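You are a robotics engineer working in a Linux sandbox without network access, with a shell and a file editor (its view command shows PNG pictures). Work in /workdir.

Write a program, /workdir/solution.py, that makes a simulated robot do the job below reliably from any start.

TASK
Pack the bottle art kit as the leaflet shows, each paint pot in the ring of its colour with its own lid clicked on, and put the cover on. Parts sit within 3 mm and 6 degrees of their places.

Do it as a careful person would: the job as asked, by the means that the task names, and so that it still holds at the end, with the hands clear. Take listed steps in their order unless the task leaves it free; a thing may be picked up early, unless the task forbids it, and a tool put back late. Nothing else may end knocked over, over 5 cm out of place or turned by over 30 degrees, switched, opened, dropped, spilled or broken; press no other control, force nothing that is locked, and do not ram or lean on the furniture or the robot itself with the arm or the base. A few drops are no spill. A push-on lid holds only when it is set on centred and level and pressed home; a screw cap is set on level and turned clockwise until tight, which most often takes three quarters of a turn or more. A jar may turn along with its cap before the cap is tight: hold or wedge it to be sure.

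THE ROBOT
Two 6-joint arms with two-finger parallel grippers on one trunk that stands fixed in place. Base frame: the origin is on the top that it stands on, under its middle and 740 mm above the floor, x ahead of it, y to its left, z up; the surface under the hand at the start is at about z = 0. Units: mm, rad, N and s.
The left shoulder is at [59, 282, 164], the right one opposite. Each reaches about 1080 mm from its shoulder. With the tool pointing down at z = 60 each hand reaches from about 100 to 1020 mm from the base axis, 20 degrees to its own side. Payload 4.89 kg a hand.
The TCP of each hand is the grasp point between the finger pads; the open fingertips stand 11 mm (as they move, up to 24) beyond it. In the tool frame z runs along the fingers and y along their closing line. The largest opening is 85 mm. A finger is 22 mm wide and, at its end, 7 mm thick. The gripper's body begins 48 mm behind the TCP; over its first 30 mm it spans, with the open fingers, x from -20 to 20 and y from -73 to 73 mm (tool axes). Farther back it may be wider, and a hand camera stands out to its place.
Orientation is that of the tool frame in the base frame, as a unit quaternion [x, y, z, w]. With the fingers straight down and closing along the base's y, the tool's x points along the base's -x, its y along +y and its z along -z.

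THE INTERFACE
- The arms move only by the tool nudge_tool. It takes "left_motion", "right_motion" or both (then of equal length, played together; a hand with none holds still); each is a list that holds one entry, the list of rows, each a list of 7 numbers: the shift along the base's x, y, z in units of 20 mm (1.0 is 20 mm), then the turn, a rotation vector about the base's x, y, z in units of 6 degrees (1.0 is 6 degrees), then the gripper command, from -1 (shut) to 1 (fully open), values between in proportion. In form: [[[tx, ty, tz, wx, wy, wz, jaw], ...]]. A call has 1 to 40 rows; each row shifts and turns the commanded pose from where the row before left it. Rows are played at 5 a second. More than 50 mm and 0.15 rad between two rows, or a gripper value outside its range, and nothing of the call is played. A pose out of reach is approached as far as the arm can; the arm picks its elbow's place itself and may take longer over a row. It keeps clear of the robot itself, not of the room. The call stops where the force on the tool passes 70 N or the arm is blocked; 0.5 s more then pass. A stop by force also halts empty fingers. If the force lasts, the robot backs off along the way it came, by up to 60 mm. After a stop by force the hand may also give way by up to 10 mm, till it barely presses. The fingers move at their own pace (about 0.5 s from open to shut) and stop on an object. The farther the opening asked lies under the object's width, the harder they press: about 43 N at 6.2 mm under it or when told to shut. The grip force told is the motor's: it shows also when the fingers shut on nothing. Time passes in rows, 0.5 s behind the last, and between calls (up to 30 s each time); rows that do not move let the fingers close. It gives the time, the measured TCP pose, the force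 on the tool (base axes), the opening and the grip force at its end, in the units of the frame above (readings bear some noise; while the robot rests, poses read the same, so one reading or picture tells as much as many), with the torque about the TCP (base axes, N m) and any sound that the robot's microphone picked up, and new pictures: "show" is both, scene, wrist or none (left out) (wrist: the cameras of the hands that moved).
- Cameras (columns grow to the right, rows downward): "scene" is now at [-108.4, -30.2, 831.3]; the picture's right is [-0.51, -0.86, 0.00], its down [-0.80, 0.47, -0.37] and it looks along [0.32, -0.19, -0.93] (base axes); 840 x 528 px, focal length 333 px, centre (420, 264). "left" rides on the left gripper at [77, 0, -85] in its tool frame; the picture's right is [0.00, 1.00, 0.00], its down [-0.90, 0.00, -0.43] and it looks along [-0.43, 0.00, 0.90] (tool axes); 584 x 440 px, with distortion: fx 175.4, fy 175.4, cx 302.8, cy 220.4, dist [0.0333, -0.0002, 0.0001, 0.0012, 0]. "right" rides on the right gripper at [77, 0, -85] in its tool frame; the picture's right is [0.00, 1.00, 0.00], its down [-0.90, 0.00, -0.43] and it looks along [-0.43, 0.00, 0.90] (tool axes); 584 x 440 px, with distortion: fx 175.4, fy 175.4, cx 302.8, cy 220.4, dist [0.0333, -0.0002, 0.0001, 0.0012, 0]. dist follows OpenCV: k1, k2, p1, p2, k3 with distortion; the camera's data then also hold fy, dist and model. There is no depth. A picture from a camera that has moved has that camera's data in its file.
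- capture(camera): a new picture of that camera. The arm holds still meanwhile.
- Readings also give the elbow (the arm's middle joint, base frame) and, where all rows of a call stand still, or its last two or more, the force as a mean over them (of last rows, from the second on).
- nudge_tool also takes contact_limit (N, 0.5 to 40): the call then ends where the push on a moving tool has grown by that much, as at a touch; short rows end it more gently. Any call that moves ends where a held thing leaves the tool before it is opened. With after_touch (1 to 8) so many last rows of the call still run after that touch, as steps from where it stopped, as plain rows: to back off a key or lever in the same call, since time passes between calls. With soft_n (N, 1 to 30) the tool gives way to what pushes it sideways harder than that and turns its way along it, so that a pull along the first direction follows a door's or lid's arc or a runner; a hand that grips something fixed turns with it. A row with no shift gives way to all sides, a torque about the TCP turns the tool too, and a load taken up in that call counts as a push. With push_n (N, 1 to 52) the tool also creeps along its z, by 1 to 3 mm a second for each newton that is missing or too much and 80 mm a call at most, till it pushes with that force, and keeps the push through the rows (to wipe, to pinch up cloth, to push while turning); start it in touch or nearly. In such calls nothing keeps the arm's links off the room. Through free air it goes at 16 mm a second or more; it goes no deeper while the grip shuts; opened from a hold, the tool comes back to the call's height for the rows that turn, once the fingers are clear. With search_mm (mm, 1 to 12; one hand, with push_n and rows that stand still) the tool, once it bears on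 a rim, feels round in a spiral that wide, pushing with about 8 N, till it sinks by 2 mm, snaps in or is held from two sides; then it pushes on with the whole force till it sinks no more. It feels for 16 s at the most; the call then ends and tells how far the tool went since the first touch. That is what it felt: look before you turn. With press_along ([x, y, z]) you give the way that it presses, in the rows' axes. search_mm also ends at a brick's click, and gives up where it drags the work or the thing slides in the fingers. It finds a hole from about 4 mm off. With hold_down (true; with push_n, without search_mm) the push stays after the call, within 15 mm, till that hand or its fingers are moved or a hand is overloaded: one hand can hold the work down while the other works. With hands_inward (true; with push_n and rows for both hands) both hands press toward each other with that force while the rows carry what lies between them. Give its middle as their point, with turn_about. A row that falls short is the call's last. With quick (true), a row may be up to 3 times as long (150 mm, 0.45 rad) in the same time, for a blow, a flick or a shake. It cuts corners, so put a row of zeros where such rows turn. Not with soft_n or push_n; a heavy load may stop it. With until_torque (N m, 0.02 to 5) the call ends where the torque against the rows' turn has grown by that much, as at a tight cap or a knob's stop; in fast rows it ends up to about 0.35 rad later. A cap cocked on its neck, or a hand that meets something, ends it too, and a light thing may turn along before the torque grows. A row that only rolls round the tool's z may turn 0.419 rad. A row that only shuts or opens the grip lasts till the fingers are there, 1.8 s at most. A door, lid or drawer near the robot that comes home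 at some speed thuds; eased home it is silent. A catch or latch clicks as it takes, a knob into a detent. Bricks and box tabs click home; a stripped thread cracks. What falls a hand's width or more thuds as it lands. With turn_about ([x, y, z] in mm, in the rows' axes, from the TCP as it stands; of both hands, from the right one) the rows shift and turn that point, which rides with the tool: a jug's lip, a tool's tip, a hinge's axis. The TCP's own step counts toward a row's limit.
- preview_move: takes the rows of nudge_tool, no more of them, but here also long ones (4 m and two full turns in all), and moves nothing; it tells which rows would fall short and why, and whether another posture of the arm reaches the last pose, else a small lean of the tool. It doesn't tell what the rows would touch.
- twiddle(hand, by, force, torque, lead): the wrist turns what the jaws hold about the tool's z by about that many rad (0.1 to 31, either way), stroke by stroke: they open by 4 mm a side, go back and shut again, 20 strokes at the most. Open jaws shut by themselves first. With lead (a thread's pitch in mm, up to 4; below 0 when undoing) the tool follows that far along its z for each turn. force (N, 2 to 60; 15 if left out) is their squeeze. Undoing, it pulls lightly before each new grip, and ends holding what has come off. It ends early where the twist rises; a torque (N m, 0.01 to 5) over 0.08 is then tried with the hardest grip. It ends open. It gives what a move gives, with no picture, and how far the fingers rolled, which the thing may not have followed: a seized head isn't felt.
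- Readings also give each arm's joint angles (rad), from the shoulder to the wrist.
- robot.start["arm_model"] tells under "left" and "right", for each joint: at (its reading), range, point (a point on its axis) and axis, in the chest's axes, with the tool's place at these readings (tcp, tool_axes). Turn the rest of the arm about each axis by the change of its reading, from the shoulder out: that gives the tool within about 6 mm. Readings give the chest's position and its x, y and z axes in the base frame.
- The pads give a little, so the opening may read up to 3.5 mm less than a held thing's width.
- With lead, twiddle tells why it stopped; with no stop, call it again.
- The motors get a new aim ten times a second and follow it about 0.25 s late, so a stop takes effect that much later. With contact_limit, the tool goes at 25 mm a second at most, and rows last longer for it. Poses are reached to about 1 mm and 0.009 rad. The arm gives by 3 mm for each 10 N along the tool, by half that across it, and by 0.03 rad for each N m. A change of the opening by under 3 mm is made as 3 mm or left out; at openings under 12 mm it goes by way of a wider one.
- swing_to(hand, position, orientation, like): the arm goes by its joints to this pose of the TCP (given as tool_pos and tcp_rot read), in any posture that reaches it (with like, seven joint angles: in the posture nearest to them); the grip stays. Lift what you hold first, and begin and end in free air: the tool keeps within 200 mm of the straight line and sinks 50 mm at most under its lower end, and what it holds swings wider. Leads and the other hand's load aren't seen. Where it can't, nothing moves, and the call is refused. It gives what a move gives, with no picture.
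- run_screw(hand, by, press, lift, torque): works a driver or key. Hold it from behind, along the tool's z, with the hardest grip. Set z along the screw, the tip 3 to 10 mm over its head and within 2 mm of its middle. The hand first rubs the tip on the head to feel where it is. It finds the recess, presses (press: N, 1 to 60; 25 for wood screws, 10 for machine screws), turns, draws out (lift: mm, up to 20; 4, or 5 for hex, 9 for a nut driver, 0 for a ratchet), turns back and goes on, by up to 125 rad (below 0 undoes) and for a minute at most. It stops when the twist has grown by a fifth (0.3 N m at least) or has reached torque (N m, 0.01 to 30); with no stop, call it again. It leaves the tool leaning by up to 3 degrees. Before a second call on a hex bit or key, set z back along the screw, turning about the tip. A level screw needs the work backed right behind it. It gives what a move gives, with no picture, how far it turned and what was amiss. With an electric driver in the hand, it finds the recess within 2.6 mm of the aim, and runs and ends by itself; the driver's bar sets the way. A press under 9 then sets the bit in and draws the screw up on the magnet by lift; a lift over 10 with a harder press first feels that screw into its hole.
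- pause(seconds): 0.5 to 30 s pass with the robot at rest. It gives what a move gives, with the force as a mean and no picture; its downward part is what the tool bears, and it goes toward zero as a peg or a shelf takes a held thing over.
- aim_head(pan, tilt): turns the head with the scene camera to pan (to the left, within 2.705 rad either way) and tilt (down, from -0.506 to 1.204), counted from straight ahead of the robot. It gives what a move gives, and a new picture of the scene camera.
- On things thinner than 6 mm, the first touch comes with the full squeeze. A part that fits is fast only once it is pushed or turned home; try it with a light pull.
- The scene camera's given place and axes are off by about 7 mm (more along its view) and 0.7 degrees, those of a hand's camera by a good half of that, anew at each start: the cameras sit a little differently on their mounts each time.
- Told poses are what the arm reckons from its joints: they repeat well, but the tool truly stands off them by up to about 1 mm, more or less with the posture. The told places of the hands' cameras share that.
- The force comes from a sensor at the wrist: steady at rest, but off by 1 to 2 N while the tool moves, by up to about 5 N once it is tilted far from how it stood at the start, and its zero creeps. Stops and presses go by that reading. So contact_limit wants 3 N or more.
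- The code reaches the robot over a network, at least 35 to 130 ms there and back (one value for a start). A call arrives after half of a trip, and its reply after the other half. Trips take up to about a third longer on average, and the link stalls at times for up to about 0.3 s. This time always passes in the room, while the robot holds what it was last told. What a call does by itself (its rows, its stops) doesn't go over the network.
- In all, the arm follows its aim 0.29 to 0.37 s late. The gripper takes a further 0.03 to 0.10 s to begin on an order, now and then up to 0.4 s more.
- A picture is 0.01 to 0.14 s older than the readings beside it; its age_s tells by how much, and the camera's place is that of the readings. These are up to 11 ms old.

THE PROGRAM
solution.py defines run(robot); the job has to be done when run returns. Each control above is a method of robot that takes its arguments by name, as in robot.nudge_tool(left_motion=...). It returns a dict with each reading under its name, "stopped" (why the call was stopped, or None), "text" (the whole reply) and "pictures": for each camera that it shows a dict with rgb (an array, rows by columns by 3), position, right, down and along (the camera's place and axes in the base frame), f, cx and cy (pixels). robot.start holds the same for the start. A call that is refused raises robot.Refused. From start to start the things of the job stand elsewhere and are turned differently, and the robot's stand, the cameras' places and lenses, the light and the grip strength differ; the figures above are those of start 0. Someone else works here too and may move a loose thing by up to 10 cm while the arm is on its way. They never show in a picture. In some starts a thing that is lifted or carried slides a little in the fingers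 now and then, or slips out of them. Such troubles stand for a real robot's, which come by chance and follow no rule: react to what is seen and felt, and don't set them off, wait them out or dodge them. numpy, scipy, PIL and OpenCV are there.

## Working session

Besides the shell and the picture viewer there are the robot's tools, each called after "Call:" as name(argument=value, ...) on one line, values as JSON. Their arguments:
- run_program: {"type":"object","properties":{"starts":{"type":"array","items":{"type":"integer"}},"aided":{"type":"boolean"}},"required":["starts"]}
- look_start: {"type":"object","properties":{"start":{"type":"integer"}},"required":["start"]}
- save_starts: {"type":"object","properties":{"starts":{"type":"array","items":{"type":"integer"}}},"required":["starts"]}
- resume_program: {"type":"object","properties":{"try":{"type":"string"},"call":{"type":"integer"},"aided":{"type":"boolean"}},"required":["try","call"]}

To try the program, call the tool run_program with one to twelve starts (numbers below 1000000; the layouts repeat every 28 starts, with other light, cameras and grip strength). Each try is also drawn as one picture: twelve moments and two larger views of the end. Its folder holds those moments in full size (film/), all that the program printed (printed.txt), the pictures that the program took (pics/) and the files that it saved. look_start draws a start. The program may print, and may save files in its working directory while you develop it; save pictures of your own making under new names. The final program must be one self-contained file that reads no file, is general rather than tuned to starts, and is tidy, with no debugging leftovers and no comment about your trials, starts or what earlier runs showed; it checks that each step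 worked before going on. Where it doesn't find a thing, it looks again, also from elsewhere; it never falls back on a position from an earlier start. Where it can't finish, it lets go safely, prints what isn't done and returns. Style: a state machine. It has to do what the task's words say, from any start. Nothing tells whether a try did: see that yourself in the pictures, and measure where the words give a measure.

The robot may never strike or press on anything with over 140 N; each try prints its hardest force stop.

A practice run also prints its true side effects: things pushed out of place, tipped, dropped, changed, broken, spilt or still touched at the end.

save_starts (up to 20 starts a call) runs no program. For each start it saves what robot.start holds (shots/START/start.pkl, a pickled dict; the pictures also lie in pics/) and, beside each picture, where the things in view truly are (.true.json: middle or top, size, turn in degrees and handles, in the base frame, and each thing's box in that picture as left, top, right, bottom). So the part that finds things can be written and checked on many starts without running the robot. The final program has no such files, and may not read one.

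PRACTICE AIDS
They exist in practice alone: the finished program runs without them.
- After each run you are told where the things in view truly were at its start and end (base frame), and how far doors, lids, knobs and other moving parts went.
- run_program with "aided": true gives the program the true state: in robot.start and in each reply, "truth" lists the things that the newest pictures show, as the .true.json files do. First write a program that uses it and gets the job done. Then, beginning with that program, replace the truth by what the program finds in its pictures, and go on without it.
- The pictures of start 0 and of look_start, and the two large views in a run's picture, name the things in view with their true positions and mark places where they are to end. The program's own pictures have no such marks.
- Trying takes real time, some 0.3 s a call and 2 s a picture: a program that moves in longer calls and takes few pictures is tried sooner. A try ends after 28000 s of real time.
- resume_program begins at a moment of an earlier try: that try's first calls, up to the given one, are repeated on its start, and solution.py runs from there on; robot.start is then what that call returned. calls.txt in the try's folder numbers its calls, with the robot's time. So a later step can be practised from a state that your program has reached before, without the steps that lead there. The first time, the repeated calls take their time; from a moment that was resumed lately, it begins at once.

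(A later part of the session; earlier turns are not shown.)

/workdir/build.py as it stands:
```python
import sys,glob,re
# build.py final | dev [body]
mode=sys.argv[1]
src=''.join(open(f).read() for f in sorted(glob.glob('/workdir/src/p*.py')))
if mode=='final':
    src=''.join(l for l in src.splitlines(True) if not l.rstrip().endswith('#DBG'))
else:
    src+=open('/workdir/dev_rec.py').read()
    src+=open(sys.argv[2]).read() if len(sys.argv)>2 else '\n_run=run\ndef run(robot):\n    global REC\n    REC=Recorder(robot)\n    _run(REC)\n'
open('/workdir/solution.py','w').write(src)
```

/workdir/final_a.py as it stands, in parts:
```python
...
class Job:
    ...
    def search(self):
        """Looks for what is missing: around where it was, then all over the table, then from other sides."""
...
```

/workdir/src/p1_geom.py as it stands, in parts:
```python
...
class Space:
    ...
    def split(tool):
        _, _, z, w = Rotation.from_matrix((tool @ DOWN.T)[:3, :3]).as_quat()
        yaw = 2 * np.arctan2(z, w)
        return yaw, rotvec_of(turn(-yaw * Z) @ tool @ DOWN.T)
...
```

View /workdir/runs/039_start1024/film.png

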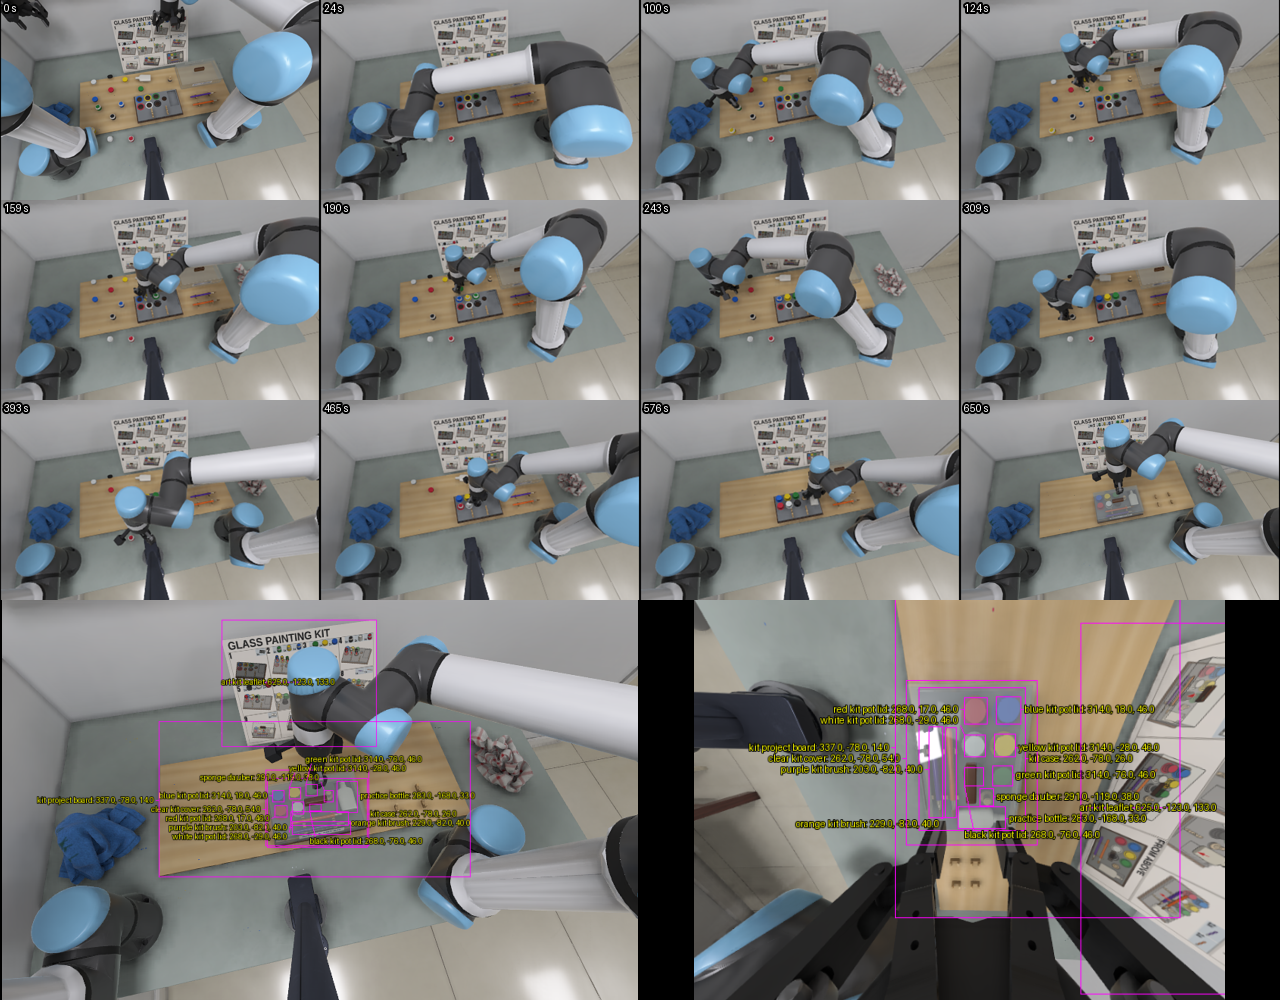

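Call:
run_program(starts=[1037,1041,1045,1049,1053,1057,1061], aided=false)

```text
start 1037: the program ran to its end; ended at 1086 s after 729 calls; force stops 0; side effects: none; picture: runs/040_start1037/film.png
truly, at the start (base frame, mm): kit case middle [155.0, -31.0, 25.0], turned -89.0 degrees; blue kit pot middle [259.0, 256.0, 24.0], turned 55.0 degrees; yellow kit pot middle [179.0, 126.0, 24.0], turned -7.0 degrees; green kit pot middle [241.0, 152.0, 24.0], turned -30.0 degrees; red kit pot middle [38.0, 123.0, 15.0], turned -99.0 degrees; white kit pot middle [190.0, 306.0, 24.0], turned -4.0 degrees; black kit pot middle [287.0, 112.0, 24.0], turned -90.0 degrees; practice bottle middle [450.0, 20.0, 19.0], turned -11.0 degrees; sponge dauber middle [426.0, -162.0, 29.0], turned 94.0 degrees; orange kit brush middle [222.0, -348.0, 24.0], turned -90.0 degrees; purple kit brush middle [272.0, -348.0, 24.0], turned -90.0 degrees; clear kit cover middle [417.0, -358.0, 45.0], turned -90.0 degrees; blue kit pot lid middle [445.0, 211.0, 14.0], turned 53.0 degrees; yellow kit pot lid middle [451.0, 336.0, 14.0], turned -90.0 degrees; green kit pot lid middle [500.0, 266.0, 14.0], turned 77.0 degrees; red kit pot lid middle [466.0, -68.0, 14.0], turned -66.0 degrees
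truly, at the end (base frame, mm): kit case middle [183.0, -30.0, 26.0], turned -88.0 degrees; blue kit pot middle [231.0, 67.0, 33.0], turned 103.0 degrees; green kit pot middle [234.0, -28.0, 33.0], turned -29.0 degrees; black kit pot middle [187.0, -30.0, 33.0], turned 124.0 degrees; practice bottle middle [206.0, -119.0, 33.0], turned -88.0 degrees; sponge dauber middle [211.0, -71.0, 38.0], turned -88.0 degrees; orange kit brush middle [149.0, -35.0, 40.0], turned -88.0 degrees; purple kit brush middle [122.0, -36.0, 40.0], turned -88.0 degrees; clear kit cover middle [183.0, -31.0, 54.0], turned -88.0 degrees; blue kit pot lid middle [231.0, 67.0, 46.0], turned 161.0 degrees; yellow kit pot lid middle [233.0, 19.0, 46.0], turned -73.0 degrees; green kit pot lid middle [234.0, -28.0, 46.0], turned -27.0 degrees; red kit pot lid middle [184.0, 66.0, 46.0], turned 56.0 degrees; white kit pot lid middle [185.0, 18.0, 46.0], turned -123.0 degrees; black kit pot lid middle [187.0, -30.0, 46.0], turned 35.0 degrees; kit project board middle [337.0, -78.0, 14.0], turned -90.0 degrees
Setback: the red pot keeps meeting the rim of its seat.
Setback: the load has moved in the fingers.
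Setback: the orange brush has shifted between the fingers.
Setback: the orange brush has shifted between the fingers.
Setback: the orange brush keeps meeting the rim of its seat.
Setback: the orange brush keeps meeting the rim of its seat.
Setback: the fingers did not close on the orange brush.
Setback: the orange brush has shifted between the fingers.
Setback: the orange brush keeps meeting the rim of its seat.
Setback: the orange brush keeps meeting the rim of its seat.
Setback: the orange brush slipped out of the fingers.
The kit is packed and covered.

start 1041: the program ran to its end; ended at 570 s after 347 calls; force stops 0; side effects: none; picture: runs/040_start1041/film.png
truly, at the start (base frame, mm): kit case middle [262.0, -78.0, 26.0], turned -90.0 degrees; blue kit pot middle [337.0, 118.0, 24.0], turned -49.0 degrees; yellow kit pot middle [55.0, 136.0, 15.0], turned 168.0 degrees; green kit pot middle [118.0, 11.0, 15.0], turned 24.0 degrees; red kit pot middle [180.0, 224.0, 24.0], turned -173.0 degrees; white kit pot middle [44.0, 275.0, 15.0], turned 7.0 degrees; black kit pot middle [274.0, 285.0, 24.0], turned -94.0 degrees; practice bottle middle [419.0, 17.0, 19.0], turned 178.0 degrees; sponge dauber middle [330.0, -273.0, 29.0], turned 104.0 degrees; orange kit brush middle [222.0, -348.0, 24.0], turned -90.0 degrees; purple kit brush middle [272.0, -348.0, 24.0], turned -90.0 degrees; clear kit cover middle [428.0, -433.0, 45.0], turned -172.0 degrees; blue kit pot lid middle [375.0, 287.0, 14.0], turned 69.0 degrees; yellow kit pot lid middle [520.0, 175.0, 10.0], turned -83.0 degrees; green kit pot lid middle [372.0, 168.0, 14.0], turned 11.0 degrees; red kit pot lid middle [422.0, -73.0, 14.0], turned -122.0 degrees
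truly, at the end (base frame, mm): kit case middle [263.0, -77.0, 26.0], turned -90.0 degrees; practice bottle middle [283.0, -167.0, 33.0], turned -90.0 degrees; sponge dauber middle [291.0, -119.0, 38.0], turned -76.0 degrees; orange kit brush middle [229.0, -81.0, 40.0], turned -90.0 degrees; purple kit brush middle [202.0, -82.0, 40.0], turned -89.0 degrees; clear kit cover middle [263.0, -77.0, 54.0], turned -90.0 degrees; blue kit pot lid middle [314.0, 18.0, 46.0], turned 69.0 degrees; yellow kit pot lid middle [314.0, -29.0, 46.0], turned -4.0 degrees; green kit pot lid middle [315.0, -76.0, 46.0], turned -106.0 degrees; red kit pot lid middle [268.0, 18.0, 46.0], turned -153.0 degrees; white kit pot lid middle [268.0, -29.0, 46.0], turned -71.0 degrees; black kit pot lid middle [268.0, -76.0, 46.0], turned -1.0 degrees; kit project board middle [337.0, -78.0, 14.0], turned -90.0 degrees; art kit leaflet middle [618.0, -86.0, 133.0], turned -88.0 degrees
Setback: the load has moved in the fingers.
The kit is packed and covered.

start 1045: the program ran to its end; ended at 600 s after 363 calls; force stops 0; side effects: none; picture: runs/040_start1045/film.png
truly, at the start (base frame, mm): kit case middle [262.0, -78.0, 26.0], turned -90.0 degrees; blue kit pot middle [265.0, 300.0, 24.0], turned -75.0 degrees; yellow kit pot middle [168.0, 177.0, 24.0], turned 33.0 degrees; green kit pot middle [306.0, 208.0, 24.0], turned -60.0 degrees; red kit pot middle [203.0, 127.0, 24.0], turned 81.0 degrees; white kit pot middle [215.0, 325.0, 24.0], turned -160.0 degrees; black kit pot middle [323.0, 302.0, 24.0], turned 124.0 degrees; practice bottle middle [441.0, -47.0, 19.0], turned 60.0 degrees; sponge dauber middle [452.0, -161.0, 29.0], turned -39.0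 degrees; orange kit brush middle [222.0, -348.0, 24.0], turned -90.0 degrees; purple kit brush middle [272.0, -348.0, 24.0], turned -90.0 degrees; clear kit cover middle [480.0, -473.0, 42.0], turned -158.0 degrees; blue kit pot lid middle [481.0, 219.0, 14.0], turned 136.0 degrees; yellow kit pot lid middle [386.0, 221.0, 14.0], turned -170.0 degrees; green kit pot lid middle [373.0, 86.0, 14.0], turned -76.0 degrees; red kit pot lid middle [423.0, 323.0, 14.0], turned 124.0 degrees
truly, at the end (base frame, mm): kit case middle [263.0, -78.0, 26.0], turned -90.0 degrees; green kit pot middle [315.0, -76.0, 33.0], turned -60.0 degrees; black kit pot middle [268.0, -76.0, 33.0], turned -40.0 degrees; practice bottle middle [283.0, -167.0, 33.0], turned -90.0 degrees; sponge dauber middle [291.0, -120.0, 38.0], turned 117.0 degrees; orange kit brush middle [228.0, -82.0, 40.0], turned -90.0 degrees; purple kit brush middle [203.0, -81.0, 40.0], turned -90.0 degrees; clear kit cover middle [263.0, -77.0, 54.0], turned -90.0 degrees; blue kit pot lid middle [314.0, 18.0, 46.0], turned -165.0 degrees; yellow kit pot lid middle [314.0, -29.0, 46.0], turned -125.0 degrees; green kit pot lid middle [315.0, -76.0, 46.0], turned 165.0 degrees; red kit pot lid middle [269.0, 18.0, 46.0], turned 64.0 degrees; white kit pot lid middle [268.0, -29.0, 46.0], turned -150.0 degrees; black kit pot lid middle [268.0, -76.0, 46.0], turned 48.0 degrees; kit project board middle [337.0, -78.0, 14.0], turned -90.0 degrees; art kit leaflet middle [607.0, -78.0, 133.0], turned -90.0 degrees
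Setback: the fingers did not close on the green pot.
Setback: the green lid has shifted between the fingers.
The kit is packed and covered.

start 1049: the program ran to its end; ended at 550 s after 335 calls; force stops 0; side effects: none; picture: runs/040_start1049/film.png
truly, at the start (base frame, mm): kit case middle [262.0, -78.0, 26.0], turned -90.0 degrees; blue kit pot middle [305.0, 302.0, 24.0], turned 63.0 degrees; yellow kit pot middle [147.0, 129.0, 15.0], turned -140.0 degrees; green kit pot middle [337.0, 247.0, 24.0], turned -21.0 degrees; red kit pot middle [194.0, 229.0, 24.0], turned -25.0 degrees; white kit pot middle [210.0, 339.0, 24.0], turned 7.0 degrees; black kit pot middle [284.0, 254.0, 24.0], turned -8.0 degrees; practice bottle middle [441.0, -37.0, 19.0], turned 113.0 degrees; sponge dauber middle [452.0, -107.0, 29.0], turned -151.0 degrees; orange kit brush middle [222.0, -348.0, 24.0], turned -90.0 degrees; purple kit brush middle [272.0, -348.0, 24.0], turned -90.0 degrees; clear kit cover middle [417.0, -358.0, 45.0], turned -90.0 degrees; blue kit pot lid middle [415.0, 49.0, 14.0], turned -165.0 degrees; yellow kit pot lid middle [471.0, 251.0, 14.0], turned 38.0 degrees; green kit pot lid middle [474.0, 47.0, 14.0], turned 6.0 degrees; red kit pot lid middle [512.0, 195.0, 12.0], turned 112.0 degrees
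truly, at the end (base frame, mm): kit case middle [262.0, -78.0, 26.0], turned -90.0 degrees; blue kit pot middle [314.0, 18.0, 33.0], turned 109.0 degrees; green kit pot middle [314.0, -76.0, 33.0], turned -23.0 degrees; practice bottle middle [282.0, -168.0, 33.0], turned -90.0 degrees; sponge dauber middle [291.0, -120.0, 38.0], turned 13.0 degrees; orange kit brush middle [229.0, -82.0, 40.0], turned -90.0 degrees; purple kit brush middle [202.0, -82.0, 40.0], turned -90.0 degrees; clear kit cover middle [262.0, -78.0, 54.0], turned -90.0 degrees; blue kit pot lid middle [314.0, 18.0, 46.0], turned -105.0 degrees; yellow kit pot lid middle [314.0, -29.0, 46.0], turned 82.0 degrees; green kit pot lid middle [314.0, -76.0, 46.0], turned -54.0 degrees; red kit pot lid middle [268.0, 18.0, 46.0], turned 69.0 degrees; white kit pot lid middle [268.0, -29.0, 46.0], turned -48.0 degrees; black kit pot lid middle [268.0, -76.0, 46.0], turned 106.0 degrees; kit project board middle [337.0, -78.0, 14.0], turned -90.0 degrees; art kit leaflet middle [629.0, -114.0, 133.0], turned -90.0 degrees
The kit is packed and covered.

start 1053: the program ran to its end; ended at 545 s after 331 calls; force stops 0; side effects: none; picture: runs/040_start1053/film.png
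truly, at the start (base frame, mm): kit case middle [211.0, -107.0, 26.0], turned -90.0 degrees; blue kit pot middle [241.0, 102.0, 24.0], turned 178.0 degrees; yellow kit pot middle [-4.0, 119.0, 15.0], turned 166.0 degrees; green kit pot middle [279.0, 301.0, 24.0], turned -167.0 degrees; red kit pot middle [67.0, 166.0, 15.0], turned -24.0 degrees; white kit pot middle [112.0, 112.0, 15.0], turned -108.0 degrees; black kit pot middle [310.0, 87.0, 24.0], turned 26.0 degrees; practice bottle middle [407.0, -40.0, 19.0], turned -56.0 degrees; sponge dauber middle [324.0, -126.0, 29.0], turned -114.0 degrees; orange kit brush middle [222.0, -348.0, 24.0], turned -90.0 degrees; purple kit brush middle [272.0, -348.0, 24.0], turned -90.0 degrees; clear kit cover middle [417.0, -358.0, 45.0], turned -90.0 degrees; blue kit pot lid middle [439.0, 105.0, 14.0], turned 174.0 degrees; yellow kit pot lid middle [376.0, 78.0, 14.0], turned 13.0 degrees; green kit pot lid middle [421.0, 182.0, 14.0], turned 134.0 degrees; red kit pot lid middle [499.0, 175.0, 14.0], turned -173.0 degrees
truly, at the end (base frame, mm): kit case middle [211.0, -106.0, 26.0], turned -90.0 degrees; green kit pot middle [263.0, -105.0, 33.0], turned -165.0 degrees; practice bottle middle [232.0, -197.0, 33.0], turned -90.0 degrees; sponge dauber middle [240.0, -148.0, 38.0], turned 51.0 degrees; orange kit brush middle [177.0, -112.0, 40.0], turned -90.0 degrees; purple kit brush middle [151.0, -111.0, 40.0], turned -90.0 degrees; clear kit cover middle [211.0, -106.0, 54.0], turned -90.0 degrees; blue kit pot lid middle [263.0, -11.0, 46.0], turned -125.0 degrees; yellow kit pot lid middle [263.0, -58.0, 46.0], turned 58.0 degrees; green kit pot lid middle [263.0, -105.0, 46.0], turned 14.0 degrees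; red kit pot lid middle [217.0, -11.0, 46.0], turned -143.0 degrees; white kit pot lid middle [216.0, -58.0, 46.0], turned 147.0 degrees; black kit pot lid middle [217.0, -105.0, 46.0], turned 64.0 degrees; kit project board middle [337.0, -78.0, 14.0], turned -90.0 degrees; art kit leaflet middle [622.0, -99.0, 133.0], turned -92.0 degrees
The kit is packed and covered.

start 1057: the program ran to its end; ended at 567 s after 339 calls; force stops 0; side effects: none; picture: runs/040_start1057/film.png
truly, at the start (base frame, mm): kit case middle [262.0, -78.0, 26.0], turned -90.0 degrees; blue kit pot middle [239.0, 93.0, 24.0], turned 154.0 degrees; yellow kit pot middle [49.0, 144.0, 15.0], turned 21.0 degrees; green kit pot middle [341.0, 305.0, 24.0], turned -10.0 degrees; red kit pot middle [120.0, 241.0, 15.0], turned 133.0 degrees; white kit pot middle [101.0, 61.0, 15.0], turned 27.0 degrees; black kit pot middle [281.0, 181.0, 24.0], turned -30.0 degrees; practice bottle middle [462.0, -34.0, 19.0], turned -167.0 degrees; sponge dauber middle [435.0, -142.0, 29.0], turned 171.0 degrees; orange kit brush middle [222.0, -348.0, 24.0], turned -90.0 degrees; purple kit brush middle [272.0, -348.0, 24.0], turned -90.0 degrees; clear kit cover middle [417.0, -358.0, 45.0], turned -90.0 degrees; blue kit pot lid middle [470.0, 275.0, 14.0], turned -175.0 degrees; yellow kit pot lid middle [471.0, 325.0, 14.0], turned 180.0 degrees; green kit pot lid middle [383.0, -86.0, 14.0], turned -56.0 degrees; red kit pot lid middle [392.0, 297.0, 14.0], turned 156.0 degrees
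truly, at the end (base frame, mm): kit case middle [262.0, -78.0, 26.0], turned -90.0 degrees; blue kit pot middle [313.0, 18.0, 33.0], turned -158.0 degrees; green kit pot middle [314.0, -77.0, 33.0], turned -8.0 degrees; black kit pot middle [268.0, -76.0, 33.0], turned -171.0 degrees; practice bottle middle [283.0, -167.0, 33.0], turned -90.0 degrees; sponge dauber middle [290.0, -119.0, 38.0], turned -24.0 degrees; orange kit brush middle [229.0, -82.0, 40.0], turned -90.0 degrees; purple kit brush middle [203.0, -82.0, 40.0], turned -90.0 degrees; clear kit cover middle [262.0, -77.0, 54.0], turned -90.0 degrees; blue kit pot lid middle [313.0, 18.0, 46.0], turned -130.0 degrees; yellow kit pot lid middle [313.0, -29.0, 46.0], turned -137.0 degrees; green kit pot lid middle [314.0, -77.0, 46.0], turned -162.0 degrees; red kit pot lid middle [268.0, 18.0, 46.0], turned 96.0 degrees; white kit pot lid middle [268.0, -29.0, 46.0], turned -171.0 degrees; black kit pot lid middle [268.0, -76.0, 46.0], turned -171.0 degrees; kit project board middle [337.0, -78.0, 14.0], turned -90.0 degrees
The kit is packed and covered.

start 1061: the program ran to its end; ended at 586 s after 349 calls; force stops 0; side effects: none; picture: runs/040_start1061/film.png
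truly, at the start (base frame, mm): kit case middle [262.0, -78.0, 26.0], turned -90.0 degrees; blue kit pot middle [326.0, 182.0, 24.0], turned -82.0 degrees; yellow kit pot middle [-8.0, 112.0, 15.0], turned 1.0 degrees; green kit pot middle [246.0, 192.0, 24.0], turned -162.0 degrees; red kit pot middle [185.0, 260.0, 24.0], turned 167.0 degrees; white kit pot middle [201.0, 326.0, 24.0], turned 131.0 degrees; black kit pot middle [249.0, 268.0, 24.0], turned -57.0 degrees; practice bottle middle [446.0, 25.0, 19.0], turned 0.0 degrees; sponge dauber middle [457.0, -107.0, 29.0], turned -176.0 degrees; orange kit brush middle [222.0, -348.0, 24.0], turned -90.0 degrees; purple kit brush middle [272.0, -348.0, 24.0], turned -90.0 degrees; clear kit cover middle [417.0, -358.0, 45.0], turned -90.0 degrees; blue kit pot lid middle [399.0, -77.0, 14.0], turned -63.0 degrees; yellow kit pot lid middle [514.0, 241.0, 11.0], turned -118.0 degrees; green kit pot lid middle [374.0, 165.0, 14.0], turned 165.0 degrees; red kit pot lid middle [381.0, 337.0, 14.0], turned -66.0 degrees
truly, at the end (base frame, mm): kit case middle [262.0, -78.0, 26.0], turned -90.0 degrees; blue kit pot middle [313.0, 17.0, 33.0], turned -39.0 degrees; green kit pot middle [314.0, -76.0, 33.0], turned 176.0 degrees; black kit pot middle [268.0, -77.0, 33.0], turned 138.0 degrees; practice bottle middle [282.0, -168.0, 33.0], turned -90.0 degrees; sponge dauber middle [290.0, -120.0, 38.0], turned -11.0 degrees; orange kit brush middle [229.0, -82.0, 40.0], turned -90.0 degrees; purple kit brush middle [202.0, -82.0, 40.0], turned -90.0 degrees; clear kit cover middle [263.0, -78.0, 54.0], turned -90.0 degrees; blue kit pot lid middle [313.0, 17.0, 46.0], turned 12.0 degrees; yellow kit pot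 lid middle [313.0, -29.0, 46.0], turned -119.0 degrees; green kit pot lid middle [314.0, -76.0, 46.0], turned 44.0 degrees; red kit pot lid middle [267.0, 16.0, 46.0], turned -125.0 degrees; white kit pot lid middle [268.0, -29.0, 46.0], turned 135.0 degrees; black kit pot lid middle [268.0, -77.0, 46.0], turned 42.0 degrees; kit project board middle [337.0, -78.0, 14.0], turned -90.0 degrees
The kit is packed and covered.
```

View /workdir/runs/040_start1037/film.png

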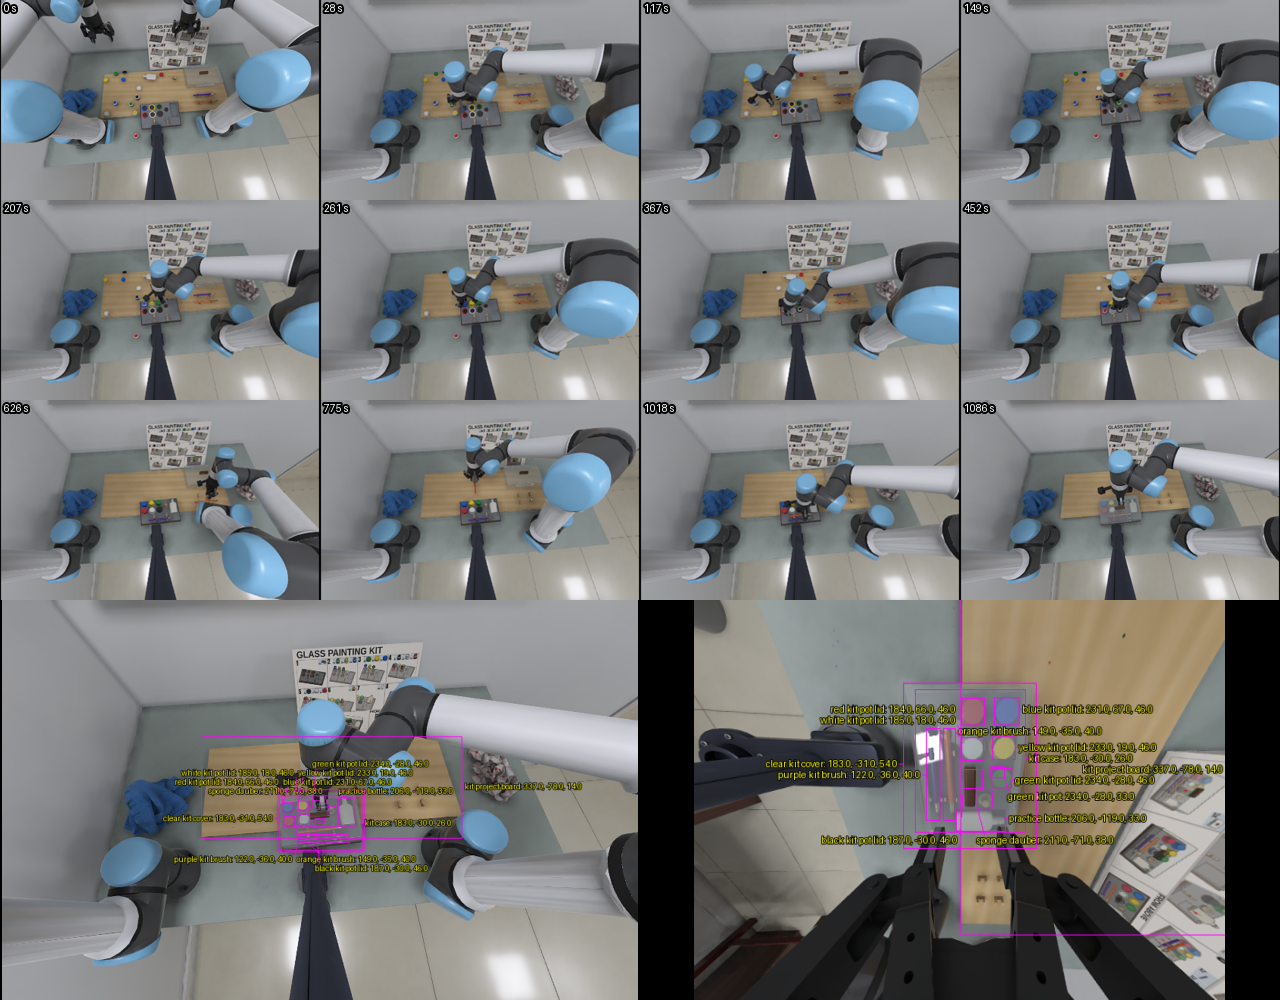

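```bash
cd /workdir && python3 build.py dev && ls runs/040_start1037/pics | wc -l && ls runs/040_start1037/pics | tail -5
```

```text
602
773_right.png
775_right.json
775_right.png
778_right.json
778_right.png
```

Call:
run_program(starts=[1037], aided=true)

```text
start 1037: the program ran to its end; ended at 805 s after 509 calls; force stops 0; side effects: none; picture: runs/041_start1037/film.png
truly, at the start (base frame, mm): kit case middle [155.0, -31.0, 25.0], turned -89.0 degrees; blue kit pot middle [259.0, 256.0, 24.0], turned 55.0 degrees; yellow kit pot middle [179.0, 126.0, 24.0], turned -7.0 degrees; green kit pot middle [241.0, 152.0, 24.0], turned -30.0 degrees; red kit pot middle [38.0, 123.0, 15.0], turned -99.0 degrees; white kit pot middle [190.0, 306.0, 24.0], turned -4.0 degrees; black kit pot middle [287.0, 112.0, 24.0], turned -90.0 degrees; practice bottle middle [450.0, 20.0, 19.0], turned -11.0 degrees; sponge dauber middle [426.0, -162.0, 29.0], turned 94.0 degrees; orange kit brush middle [222.0, -348.0, 24.0], turned -90.0 degrees; purple kit brush middle [272.0, -348.0, 24.0], turned -90.0 degrees; clear kit cover middle [417.0, -358.0, 45.0], turned -90.0 degrees; blue kit pot lid middle [445.0, 211.0, 14.0], turned 53.0 degrees; yellow kit pot lid middle [451.0, 336.0, 14.0], turned -90.0 degrees; green kit pot lid middle [500.0, 266.0, 14.0], turned 77.0 degrees; red kit pot lid middle [466.0, -68.0, 14.0], turned -66.0 degrees
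truly, at the end (base frame, mm): kit case middle [182.0, -32.0, 26.0], turned -89.0 degrees; blue kit pot middle [232.0, 65.0, 33.0], turned 103.0 degrees; green kit pot middle [233.0, -30.0, 33.0], turned -29.0 degrees; black kit pot middle [187.0, -31.0, 33.0], turned 124.0 degrees; practice bottle middle [205.0, -121.0, 33.0], turned -89.0 degrees; sponge dauber middle [211.0, -73.0, 38.0], turned -89.0 degrees; orange kit brush middle [149.0, -37.0, 40.0], turned -88.0 degrees; purple kit brush middle [122.0, -37.0, 40.0], turned -89.0 degrees; clear kit cover middle [183.0, -33.0, 54.0], turned -89.0 degrees; blue kit pot lid middle [232.0, 65.0, 46.0], turned 116.0 degrees; yellow kit pot lid middle [233.0, 18.0, 46.0], turned -29.0 degrees; green kit pot lid middle [233.0, -30.0, 46.0], turned -43.0 degrees; red kit pot lid middle [185.0, 64.0, 46.0], turned 59.0 degrees; white kit pot lid middle [186.0, 17.0, 46.0], turned -109.0 degrees; black kit pot lid middle [187.0, -31.0, 46.0], turned 28.0 degrees; kit project board middle [337.0, -78.0, 14.0], turned -90.0 degrees
Setback: the load has moved in the fingers.
Setback: the black lid has shifted between the fingers.
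Setback: the red lid has shifted between the fingers.
Setback: the red lid keeps meeting the rim of its seat.
Setback: the red lid keeps meeting the rim of its seat.
Setback: the clear cover slipped out of the fingers.
The kit is packed and covered.
```

```bash
cd /workdir && grep -n -A75 "CHOOSE red lid" runs/041_start1037/log.txt | head -110 | cut -c1-230
```

```text
307:CHOOSE red lid 285 479 [309.53, -31.59, 1.56]
308-  plan red lid cost 0.67 lean [1.61] open 49 spot None
309-  look 287 True 1.0 51.07 [-0.96, -0.35, 2.06] [464.64, -68.33, 14.82] T[466, -68, 14] y-66 t0
310-  hold 0.88 43.0 [0.07, 0.03, 0.17, -0.01, 0.05, -0.0]
311-  grip 290 30.8 [-0.48, 0.19, -0.41] [0.5, -0.1, 0.8]
312-  held 0.23 49.69 | loose 0.99 [0.01, -0.01, 1.75, 0.0, 3.27, -0.0] SLID
313-SETBACK 293 the red lid has shifted between the fingers 
314-  held 0.92 49.56 | loose 0.92 [0.07, -0.02, 0.01, 0.0, -0.02, -0.0] 
315-  load 295 [328.7, 37.36, 54.94] T[331, 38, 54] y-62 t5 off [145.65, 10.23, 0.12]
316-  call 296 [327.2, 35.1, 37.5] F [0.5, 0.1, 0.9] w 31.2 stopped in row 16 (right hand): the force on the tool changed by as much as was asked; the []
317-  check 299 True 0.99 50.41 [1.17, -0.5, -0.08, -0.0, 0.0, 0.0] [147.18, -30.2, 0.19] T[331, 36, 14] y-63 t0 T[183, -32, 26] y-89 t0
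318:CHOOSE red lid 299 508 [147.18, -30.2, 0.19]
319-  plan red lid cost 0.0 lean [0.0] open 49 spot None
320-  look 301 True 1.0 50.91 [-0.31, -0.11, 0.0] [329.61, 35.56, 14.5] T[331, 36, 14] y-63 t0
321-  hold 0.69 44.28 [0.01, 0.03, 0.16, -0.01, 0.07, 0.0]
322-  grip 304 31.2 [0.53, -0.83, -0.38] [0.7, 0.3, 1.3]
323-  held 0.89 47.66 | loose 0.89 [0.44, -0.01, 0.42, -0.0, 0.07, -0.0] 
324-  case 0.98 286.5 [0.41, -0.43, 0.12, 0.06, -0.18, -0.1]
325-  load 307 [184.46, 62.64, 84.24] T[184, 64, 83] y59 t0 off [0.65, 39.63, 0.35]
326-  held 0.9 47.66 | loose 0.9 [0.43, -0.01, 0.42, 0.0, 0.06, -0.0] 
327-  case 0.98 261.31 [-0.06, 0.29, 0.14, 0.1, -0.02, 0.1]
328-  load 309 [185.15, 63.51, 56.15] T[184, 64, 55] y59 t0 off [0.52, 11.41, 0.14]
329-  call 310 [184.7, 63.0, 68.0] F [0.9, 0.1, 1.8] w 31.2 stopped in row 12 (right hand): the force on the tool changed by as much as was asked; the []
330-  held 0.89 47.66 | loose 0.89 [0.45, -0.02, 0.42, 0.0, 0.06, -0.0] 
331-  case 0.98 250.33 [0.1, -0.05, -0.05, 0.03, 0.01, 0.0]
332-  load 311 [185.15, 62.61, 48.35] T[184, 64, 47] y59 t0 off [0.27, 3.65, 0.11]
333-  INSERT red lid 0 drop 0.0 force [0.9, 0.1, 1.8] [0.27, 3.65, 0.11]
334-  held 0.96 47.66 | loose 0.96 [0.44, -0.01, 0.42, 0.0, 0.06, -0.0] 
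335-  case 0.99 261.67 [-0.18, 0.0, -0.29, -0.07, 0.07, 0.05]
336-  load 313 [184.76, 62.64, 55.84] T[184, 63, 55] y59 t0 off [0.49, 11.32, 0.41]
337-  call 314 [185.0, 63.3, 68.0] F [0.7, 0.0, 1.5] w 31.2 stopped in row 10 (right hand): the force on the tool changed by as much as was asked; the []
338-  held 0.89 47.66 | loose 0.89 [0.45, -0.03, 0.42, 0.0, 0.06, -0.0] 
339-  case 0.98 252.74 [0.19, 0.1, 0.23, 0.06, -0.05, 0.0]
340-  load 315 [185.45, 62.91, 48.35] T[185, 64, 47] y59 t0 off [0.3, 3.66, 0.13]
341-  INSERT red lid 1 drop 0.0 force [0.7, 0.0, 1.5] [0.3, 3.66, 0.13]
342-  held 0.96 47.66 | loose 0.96 [0.43, -0.03, 0.42, 0.0, 0.06, -0.0] 
343-  case 0.97 260.45 [0.02, -0.09, -0.16, 0.02, -0.0, -0.01]
344-  load 317 [185.25, 62.81, 55.65] T[185, 64, 55] y59 t0 off [0.21, 11.12, 0.11]
345-  call 318 [184.8, 63.5, 67.8] F [0.4, 0.1, 2.1] w 31.2 stopped in row 11 (right hand): the force on the tool changed by as much as was asked; the []
346-  held 0.89 47.66 | loose 0.89 [0.45, -0.03, 0.42, 0.0, 0.06, -0.0] 
347-  case 0.98 251.53 [-0.25, -0.13, -0.02, -0.0, -0.0, 0.0]
348-  load 319 [185.25, 63.11, 48.15] T[185, 64, 47] y59 t0 off [0.31, 3.65, 0.11]
349-  INSERT red lid 2 drop 0.0 force [0.4, 0.1, 2.1] [0.31, 3.65, 0.11]
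350-  held 0.8 47.66 | loose 0.8 [0.43, -0.02, 0.41, -0.0, 0.05, -0.0] 
351-  case 0.97 262.82 [-0.03, 0.23, 0.19, -0.02, 0.01, 0.0]
352-  load 321 [185.35, 63.01, 55.85] T[185, 64, 55] y59 t0 off [0.23, 11.13, 0.13]
353-  call 322 [184.2, 63.9, 74.5] F [0.5, 0.2, 1.0] w 31.2 stopped in row 6 (right hand): the force on the tool changed by as much as was asked; the  []
354-  held 0.96 47.66 | loose 0.96 [0.43, -0.01, 0.41, 0.0, 0.05, -0.0] 
355-  case 0.98 258.9 [0.17, -0.15, 0.17, -0.09, -0.07, -0.04]
356-  load 323 [184.46, 63.67, 54.84] T[184, 65, 53] y59 t1 off [0.94, 10.09, 0.59]
357-  INSERT red lid 3 drop 0.0 force [0.5, 0.2, 1.0] [0.94, 10.09, 0.59]
358-  held 0.9 47.66 | loose 0.9 [0.41, 0.02, 0.4, -0.0, 0.05, 0.0] 
359-  case 0.98 260.98 [-0.15, -0.11, -0.17, -0.03, 0.11, 0.03]
360-  load 325 [184.42, 62.72, 55.64] T[184, 64, 54] y59 t0 off [0.64, 10.89, 0.14]
361-  call 326 [184.5, 62.9, 68.1] F [0.7, -0.1, 1.6] w 31.2 stopped in row 11 (right hand): the force on the tool changed by as much as was asked; the []
362-  held 0.92 47.66 | loose 0.92 [0.44, -0.02, 0.42, 0.0, 0.06, -0.0] 
363-  case 0.98 251.53 [0.18, 0.11, 0.02, 0.01, -0.02, 0.0]
364-  load 327 [184.92, 62.52, 48.44] T[184, 64, 47] y59 t0 off [0.42, 3.71, 0.12]
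365-  INSERT red lid 4 drop 0.0 force [0.7, -0.1, 1.6] [0.42, 3.71, 0.12]
366-  held 0.93 47.66 | loose 0.93 [0.43, -0.02, 0.42, 0.0, 0.06, -0.0] 
367-  case 0.97 261.02 [-0.01, -0.17, -0.16, -0.02, 0.02, -0.01]
368-  load 329 [184.72, 63.42, 55.64] T[184, 64, 54] y59 t0 off [0.55, 11.04, 0.15]
369-  call 330 [185.5, 63.4, 68.0] F [0.9, -0.5, 1.4] w 31.2 stopped in row 11 (right hand): the force on the tool changed by as much as was asked; the []
370-  held 0.89 47.66 | loose 0.89 [0.42, -0.01, 0.4, 0.0, 0.05, -0.0] 
371-  case 0.98 254.36 [0.06, 0.19, 0.01, 0.03, 0.03, -0.04]
372-  load 331 [185.76, 63.05, 48.34] T[185, 64, 47] y60 t0 off [0.64, 3.67, 0.36]
373-  INSERT red lid 5 drop 0.0 force [0.9, -0.5, 1.4] [0.64, 3.67, 0.36]
374-  held 0.93 47.66 | loose 0.93 [0.44, -0.04, 0.42, 0.0, 0.06, -0.0] 
375-  case 0.97 263.7 [-0.03, -0.22, 0.15, 0.05, -0.04, -0.02]
376-  load 333 [184.75, 63.11, 56.05] T[184, 64, 55] y59 t0 off [0.29, 11.29, 0.18]
377-  call 334 [186.1, 62.0, 68.0] F [0.2, -0.2, 1.4] w 31.2 stopped in row 12 (right hand): the force on the tool changed by as much as was asked; the []
378-  held 0.79 47.66 | loose 0.79 [0.38, -0.01, 0.38, 0.0, 0.05, -0.0] 
379-  case 0.98 254.45 [-0.14, 0.26, 0.02, 0.07, -0.03, 0.02]
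380-  load 335 [186.55, 61.61, 48.35] T[186, 62, 47] y59 t0 off [2.01, 3.62, 0.1]
381-  INSERT red lid 6 drop 0.0 force [0.2, -0.2, 1.4] [2.01, 3.62, 0.1]
382-  held 0.96 47.66 | loose 0.96 [0.42, -0.0, 0.42, -0.0, 0.06, -0.0] 
383-  case 0.98 261.56 [-0.05, -0.05, -0.29, -0.05, 0.07, -0.01]
384-  load 337 [184.51, 62.77, 55.94] T[184, 64, 55] y59 t0 off [0.68, 11.4, 0.29]
385-  call 338 [184.0, 64.9, 74.3] F [0.3, -0.4, 1.3] w 31.2 stopped in row 7 (right hand): the force on the tool changed by as much as was asked; the  []
386-  held 0.96 47.66 | loose 0.96 [0.45, -0.02, 0.42, 0.0, 0.06, -0.0] 
387-  case 0.97 262.34 [-0.17, 0.3, 0.13, 0.05, 0.01, 0.1]
388-  load 339 [184.47, 64.55, 54.65] T[184, 65, 53] y59 t0 off [1.51, 9.95, 0.14]
389-  INSERT red lid 7 drop 0.0 force [0.3, -0.4, 1.3] [1.51, 9.95, 0.14]
390-SETBACK 339 the red lid keeps meeting the rim of its seat 
391-  held 0.95 47.66 | loose 0.95 [0.43, -0.01, 0.41, 0.0, 0.07, -0.0] 
392-  case 0.97 286.63 [0.19, -0.52, 0.17, -0.19, -0.12, -0.1]
393-  load 342 [185.02, 63.22, 84.84] T[184, 64, 83] y59 t0 off [0.14, 40.2, 0.18]
--
463:CHOOSE red lid 381 608 [146.23, -30.39, 0.23]
464-  plan red lid cost 0.0 lean [0.0] open 49 spot None
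465-  look 383 True 0.99 50.69 [-0.05, -0.02, 0.0] [328.77, 36.09, 14.5] T[330, 36, 14] y-62 t0
466-  hold 0.79 44.27 [-0.04, 0.0, 0.17, -0.0, 0.09, -0.0]
467-  grip 386 31.2 [-0.08, -0.34, -0.88] [0.2, -0.6, 1.1]
468-  held 0.93 52.37 | loose 0.93 [0.0, 0.03, -0.02, -0.0, -0.02, -0.0] 
469-  case 0.96 287.41 [0.03, 0.18, -0.03, -0.03, -0.12, 0.04]
470-  load 389 [184.81, 63.48, 83.83] T[184, 64, 84] y58 t0 off [0.52, 39.52, 0.12]
471-  held 0.99 52.37 | loose 0.99 [-0.0, 0.02, -0.01, -0.0, -0.01, -0.0] 
472-  case 0.98 262.51 [-0.08, 0.31, 0.35, 0.01, 0.04, 0.01]
473-  load 391 [185.11, 63.08, 55.93] T[184, 64, 56] y59 t0 off [0.29, 11.2, 0.16]
474-  call 392 [185.3, 63.1, 66.0] F [0.7, -0.7, 2.0] w 31.2 stopped in row 11 (right hand): the force on the tool changed by as much as was asked; the []
475-  held 0.99 52.37 | loose 0.99 [-0.03, 0.02, 0.01, -0.0, -0.01, -0.0] 
476-  case 0.98 250.5 [-0.16, -0.44, -0.02, -0.01, 0.02, -0.02]
477-  load 393 [185.23, 63.33, 46.84] T[185, 64, 47] y59 t0 off [0.23, 2.09, 0.31]
478-  INSERT red lid 0 drop 0.0 force [0.7, -0.7, 2.0] [0.23, 2.09, 0.31]
479-  call 397 [185.4, 63.7, 76.1] F [0.6, -0.2, 1.5] w 0.0 stopped in row 6 (right hand): the force on the tool changed by as much as was asked; the  []
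480-  push 18 [1.0, -1.4, 18.1] [0.84, 1.1, 1.05]
481-  call 399 [186.0, 64.3, 73.6] F [-0.2, -4.8, 31.3] w 0.0  ['heard: snap']
482-  push 32 [-0.2, -4.8, 31.3] [1.04, 1.1, -0.45]
483-  proud -0.48 True
484-  case 0.96 289.59 [0.01, 0.22, -0.04, -0.04, -0.04, -0.03]
```

```bash
cd /workdir && grep -n "entry" src/p2_kit.py src/p3_plan.py | cut -c1-200; cat > t66.py <<'EOF'
import glob,re,collections,numpy as np
rows=collections.defaultdict(list)
for f in sorted(glob.glob('runs/0[2-4]*/log.txt')):
    if int(f[5:8])<26: continue
    L=open(f).read().splitlines()
    for i,l in enumerate(L):
        m=re.match(r'\s+INSERT (\w+) (\w+) (\d) drop ([\d.]+) force \[.*?\] \[(.*?)\]',l)
        if m:
            off=[float(x) for x in m[5].split(',')]
            p=L[i-1]; t=re.search(r'load \d+ \[(.*?)\] T\[(.*?)\]',p)
            dz=float(t[1].split(',')[2])-float(t[2].split(',')[2]) if t else np.nan
            rows[m[2]].append((f[5:18],int(m[3]),float(m[4]),off[0],off[1],dz))
for k,v in rows.items():
    a=np.array([r[1:] for r in v])
    up=a[:,3]-a[:,1]/2
    print(k,len(v),'hist of upward-drop/2',dict(sorted(collections.Counter(np.floor(up*2)/2).items())).__repr__().replace('np.float64','').replace('(','').replace(')',''))
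    print('   drop',collections.Counter(a[:,1].round(0).tolist()), 'dz est-true pct',np.nanpercentile(a[:,4],[0,1,5,50,95,99,100]).round(1))
EOF
python3 t66.py
```

```text
src/p2_kit.py:20:    spins: turns about z that leave the part's place the same; entry: how far above its place it
src/p2_kit.py:24:    def __init__(self, name, solids, width=0.0, spins=24, entry=WELL_DEPTH, drop=0.0):
src/p2_kit.py:25:        self.name, self.solids, self.width, self.entry, self.drop = name, solids, width, entry, drop
src/p2_kit.py:63:LID = Kind('lid', [drum(15.5, 0, 11)], 31, entry=7.2, drop=1)
src/p2_kit.py:65:BRUSH = Kind('brush', [drum(5, -79.5, 79.5)], 10, entry=7, drop=3.5)
src/p2_kit.py:67:              spins=1, entry=POCKET_DEPTH, drop=4.5)
src/p3_plan.py:106:        self.entry = part.kind.entry if spot is None else 0.0
pot 552 hist of upward-drop/2 {-0.5: 14, 0.0: 113, 0.5: 233, 1.0: 107, 1.5: 20, 2.0: 21, 2.5: 2, 3.0: 2, 7.5: 1, 8.5: 3, 9.0: 2, 9.5: 8, 10.0: 4, 10.5: 5, 11.0: 1, 11.5: 5, 12.0: 11}
   drop Counter({2.0: 312, 1.0: 184, 4.0: 28, 3.0: 16, 5.0: 9, 0.0: 3}) dz est-true pct [-3.2 -0.8 -0.5  0.1  0.9  2.   2.7]
lid 579 hist of upward-drop/2 {-1.5: 1, -1.0: 1, -0.5: 22, 0.0: 157, 0.5: 227, 1.0: 56, 1.5: 22, 2.0: 10, 2.5: 8, 3.0: 3, 3.5: 14, 6.5: 23, 7.0: 30, 9.5: 2, 10.0: 2, 16.0: 1}
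   drop Counter({0.0: 579}) dz est-true pct [-38.8 -38.6  -0.6   0.1   1.1   1.5   1.9]
dauber 81 hist of upward-drop/2 {-0.5: 15, 0.0: 39, 0.5: 20, 1.0: 2, 1.5: 2, 3.0: 1, 9.5: 1, 13.5: 1}
   drop Counter({0.0: 81}) dz est-true pct [-0.7 -0.4 -0.1  0.5  1.4  2.7  2.8]
bottle 87 hist of upward-drop/2 {0.0: 1, 0.5: 13, 1.0: 40, 1.5: 17, 2.0: 2, 2.5: 1, 3.0: 3, 3.5: 5, 4.0: 3, 4.5: 2}
   drop Counter({2.0: 44, 3.0: 43}) dz est-true pct [-0.8 -0.8 -0.2  0.5  1.6  2.1  2.7]
brush 155 hist of upward-drop/2 {-2.0: 3, -1.5: 25, -1.0: 53, -0.5: 33, 0.0: 23, 0.5: 10, 1.0: 3, 1.5: 1, 2.0: 1, 3.0: 1, 3.5: 1, 4.0: 1}
   drop Counter({0.0: 133, 1.0: 14, 2.0: 4, 3.0: 4}) dz est-true pct [-1.8 -1.7 -1.1  0.1  1.2  3.3  3.8]
cover 76 hist of upward-drop/2 {-1.0: 1, -0.5: 2, 0.0: 11, 0.5: 29, 1.0: 14, 1.5: 5, 2.0: 2, 2.5: 1, 3.0: 2, 4.0: 1, 4.5: 2, 5.0: 1, 11.0: 1, 12.0: 1, 14.0: 2, 14.5: 1}
   drop Counter({0.0: 76}) dz est-true pct [-2.5 -2.5 -2.1  0.5  1.8  3.2  3.8]
```

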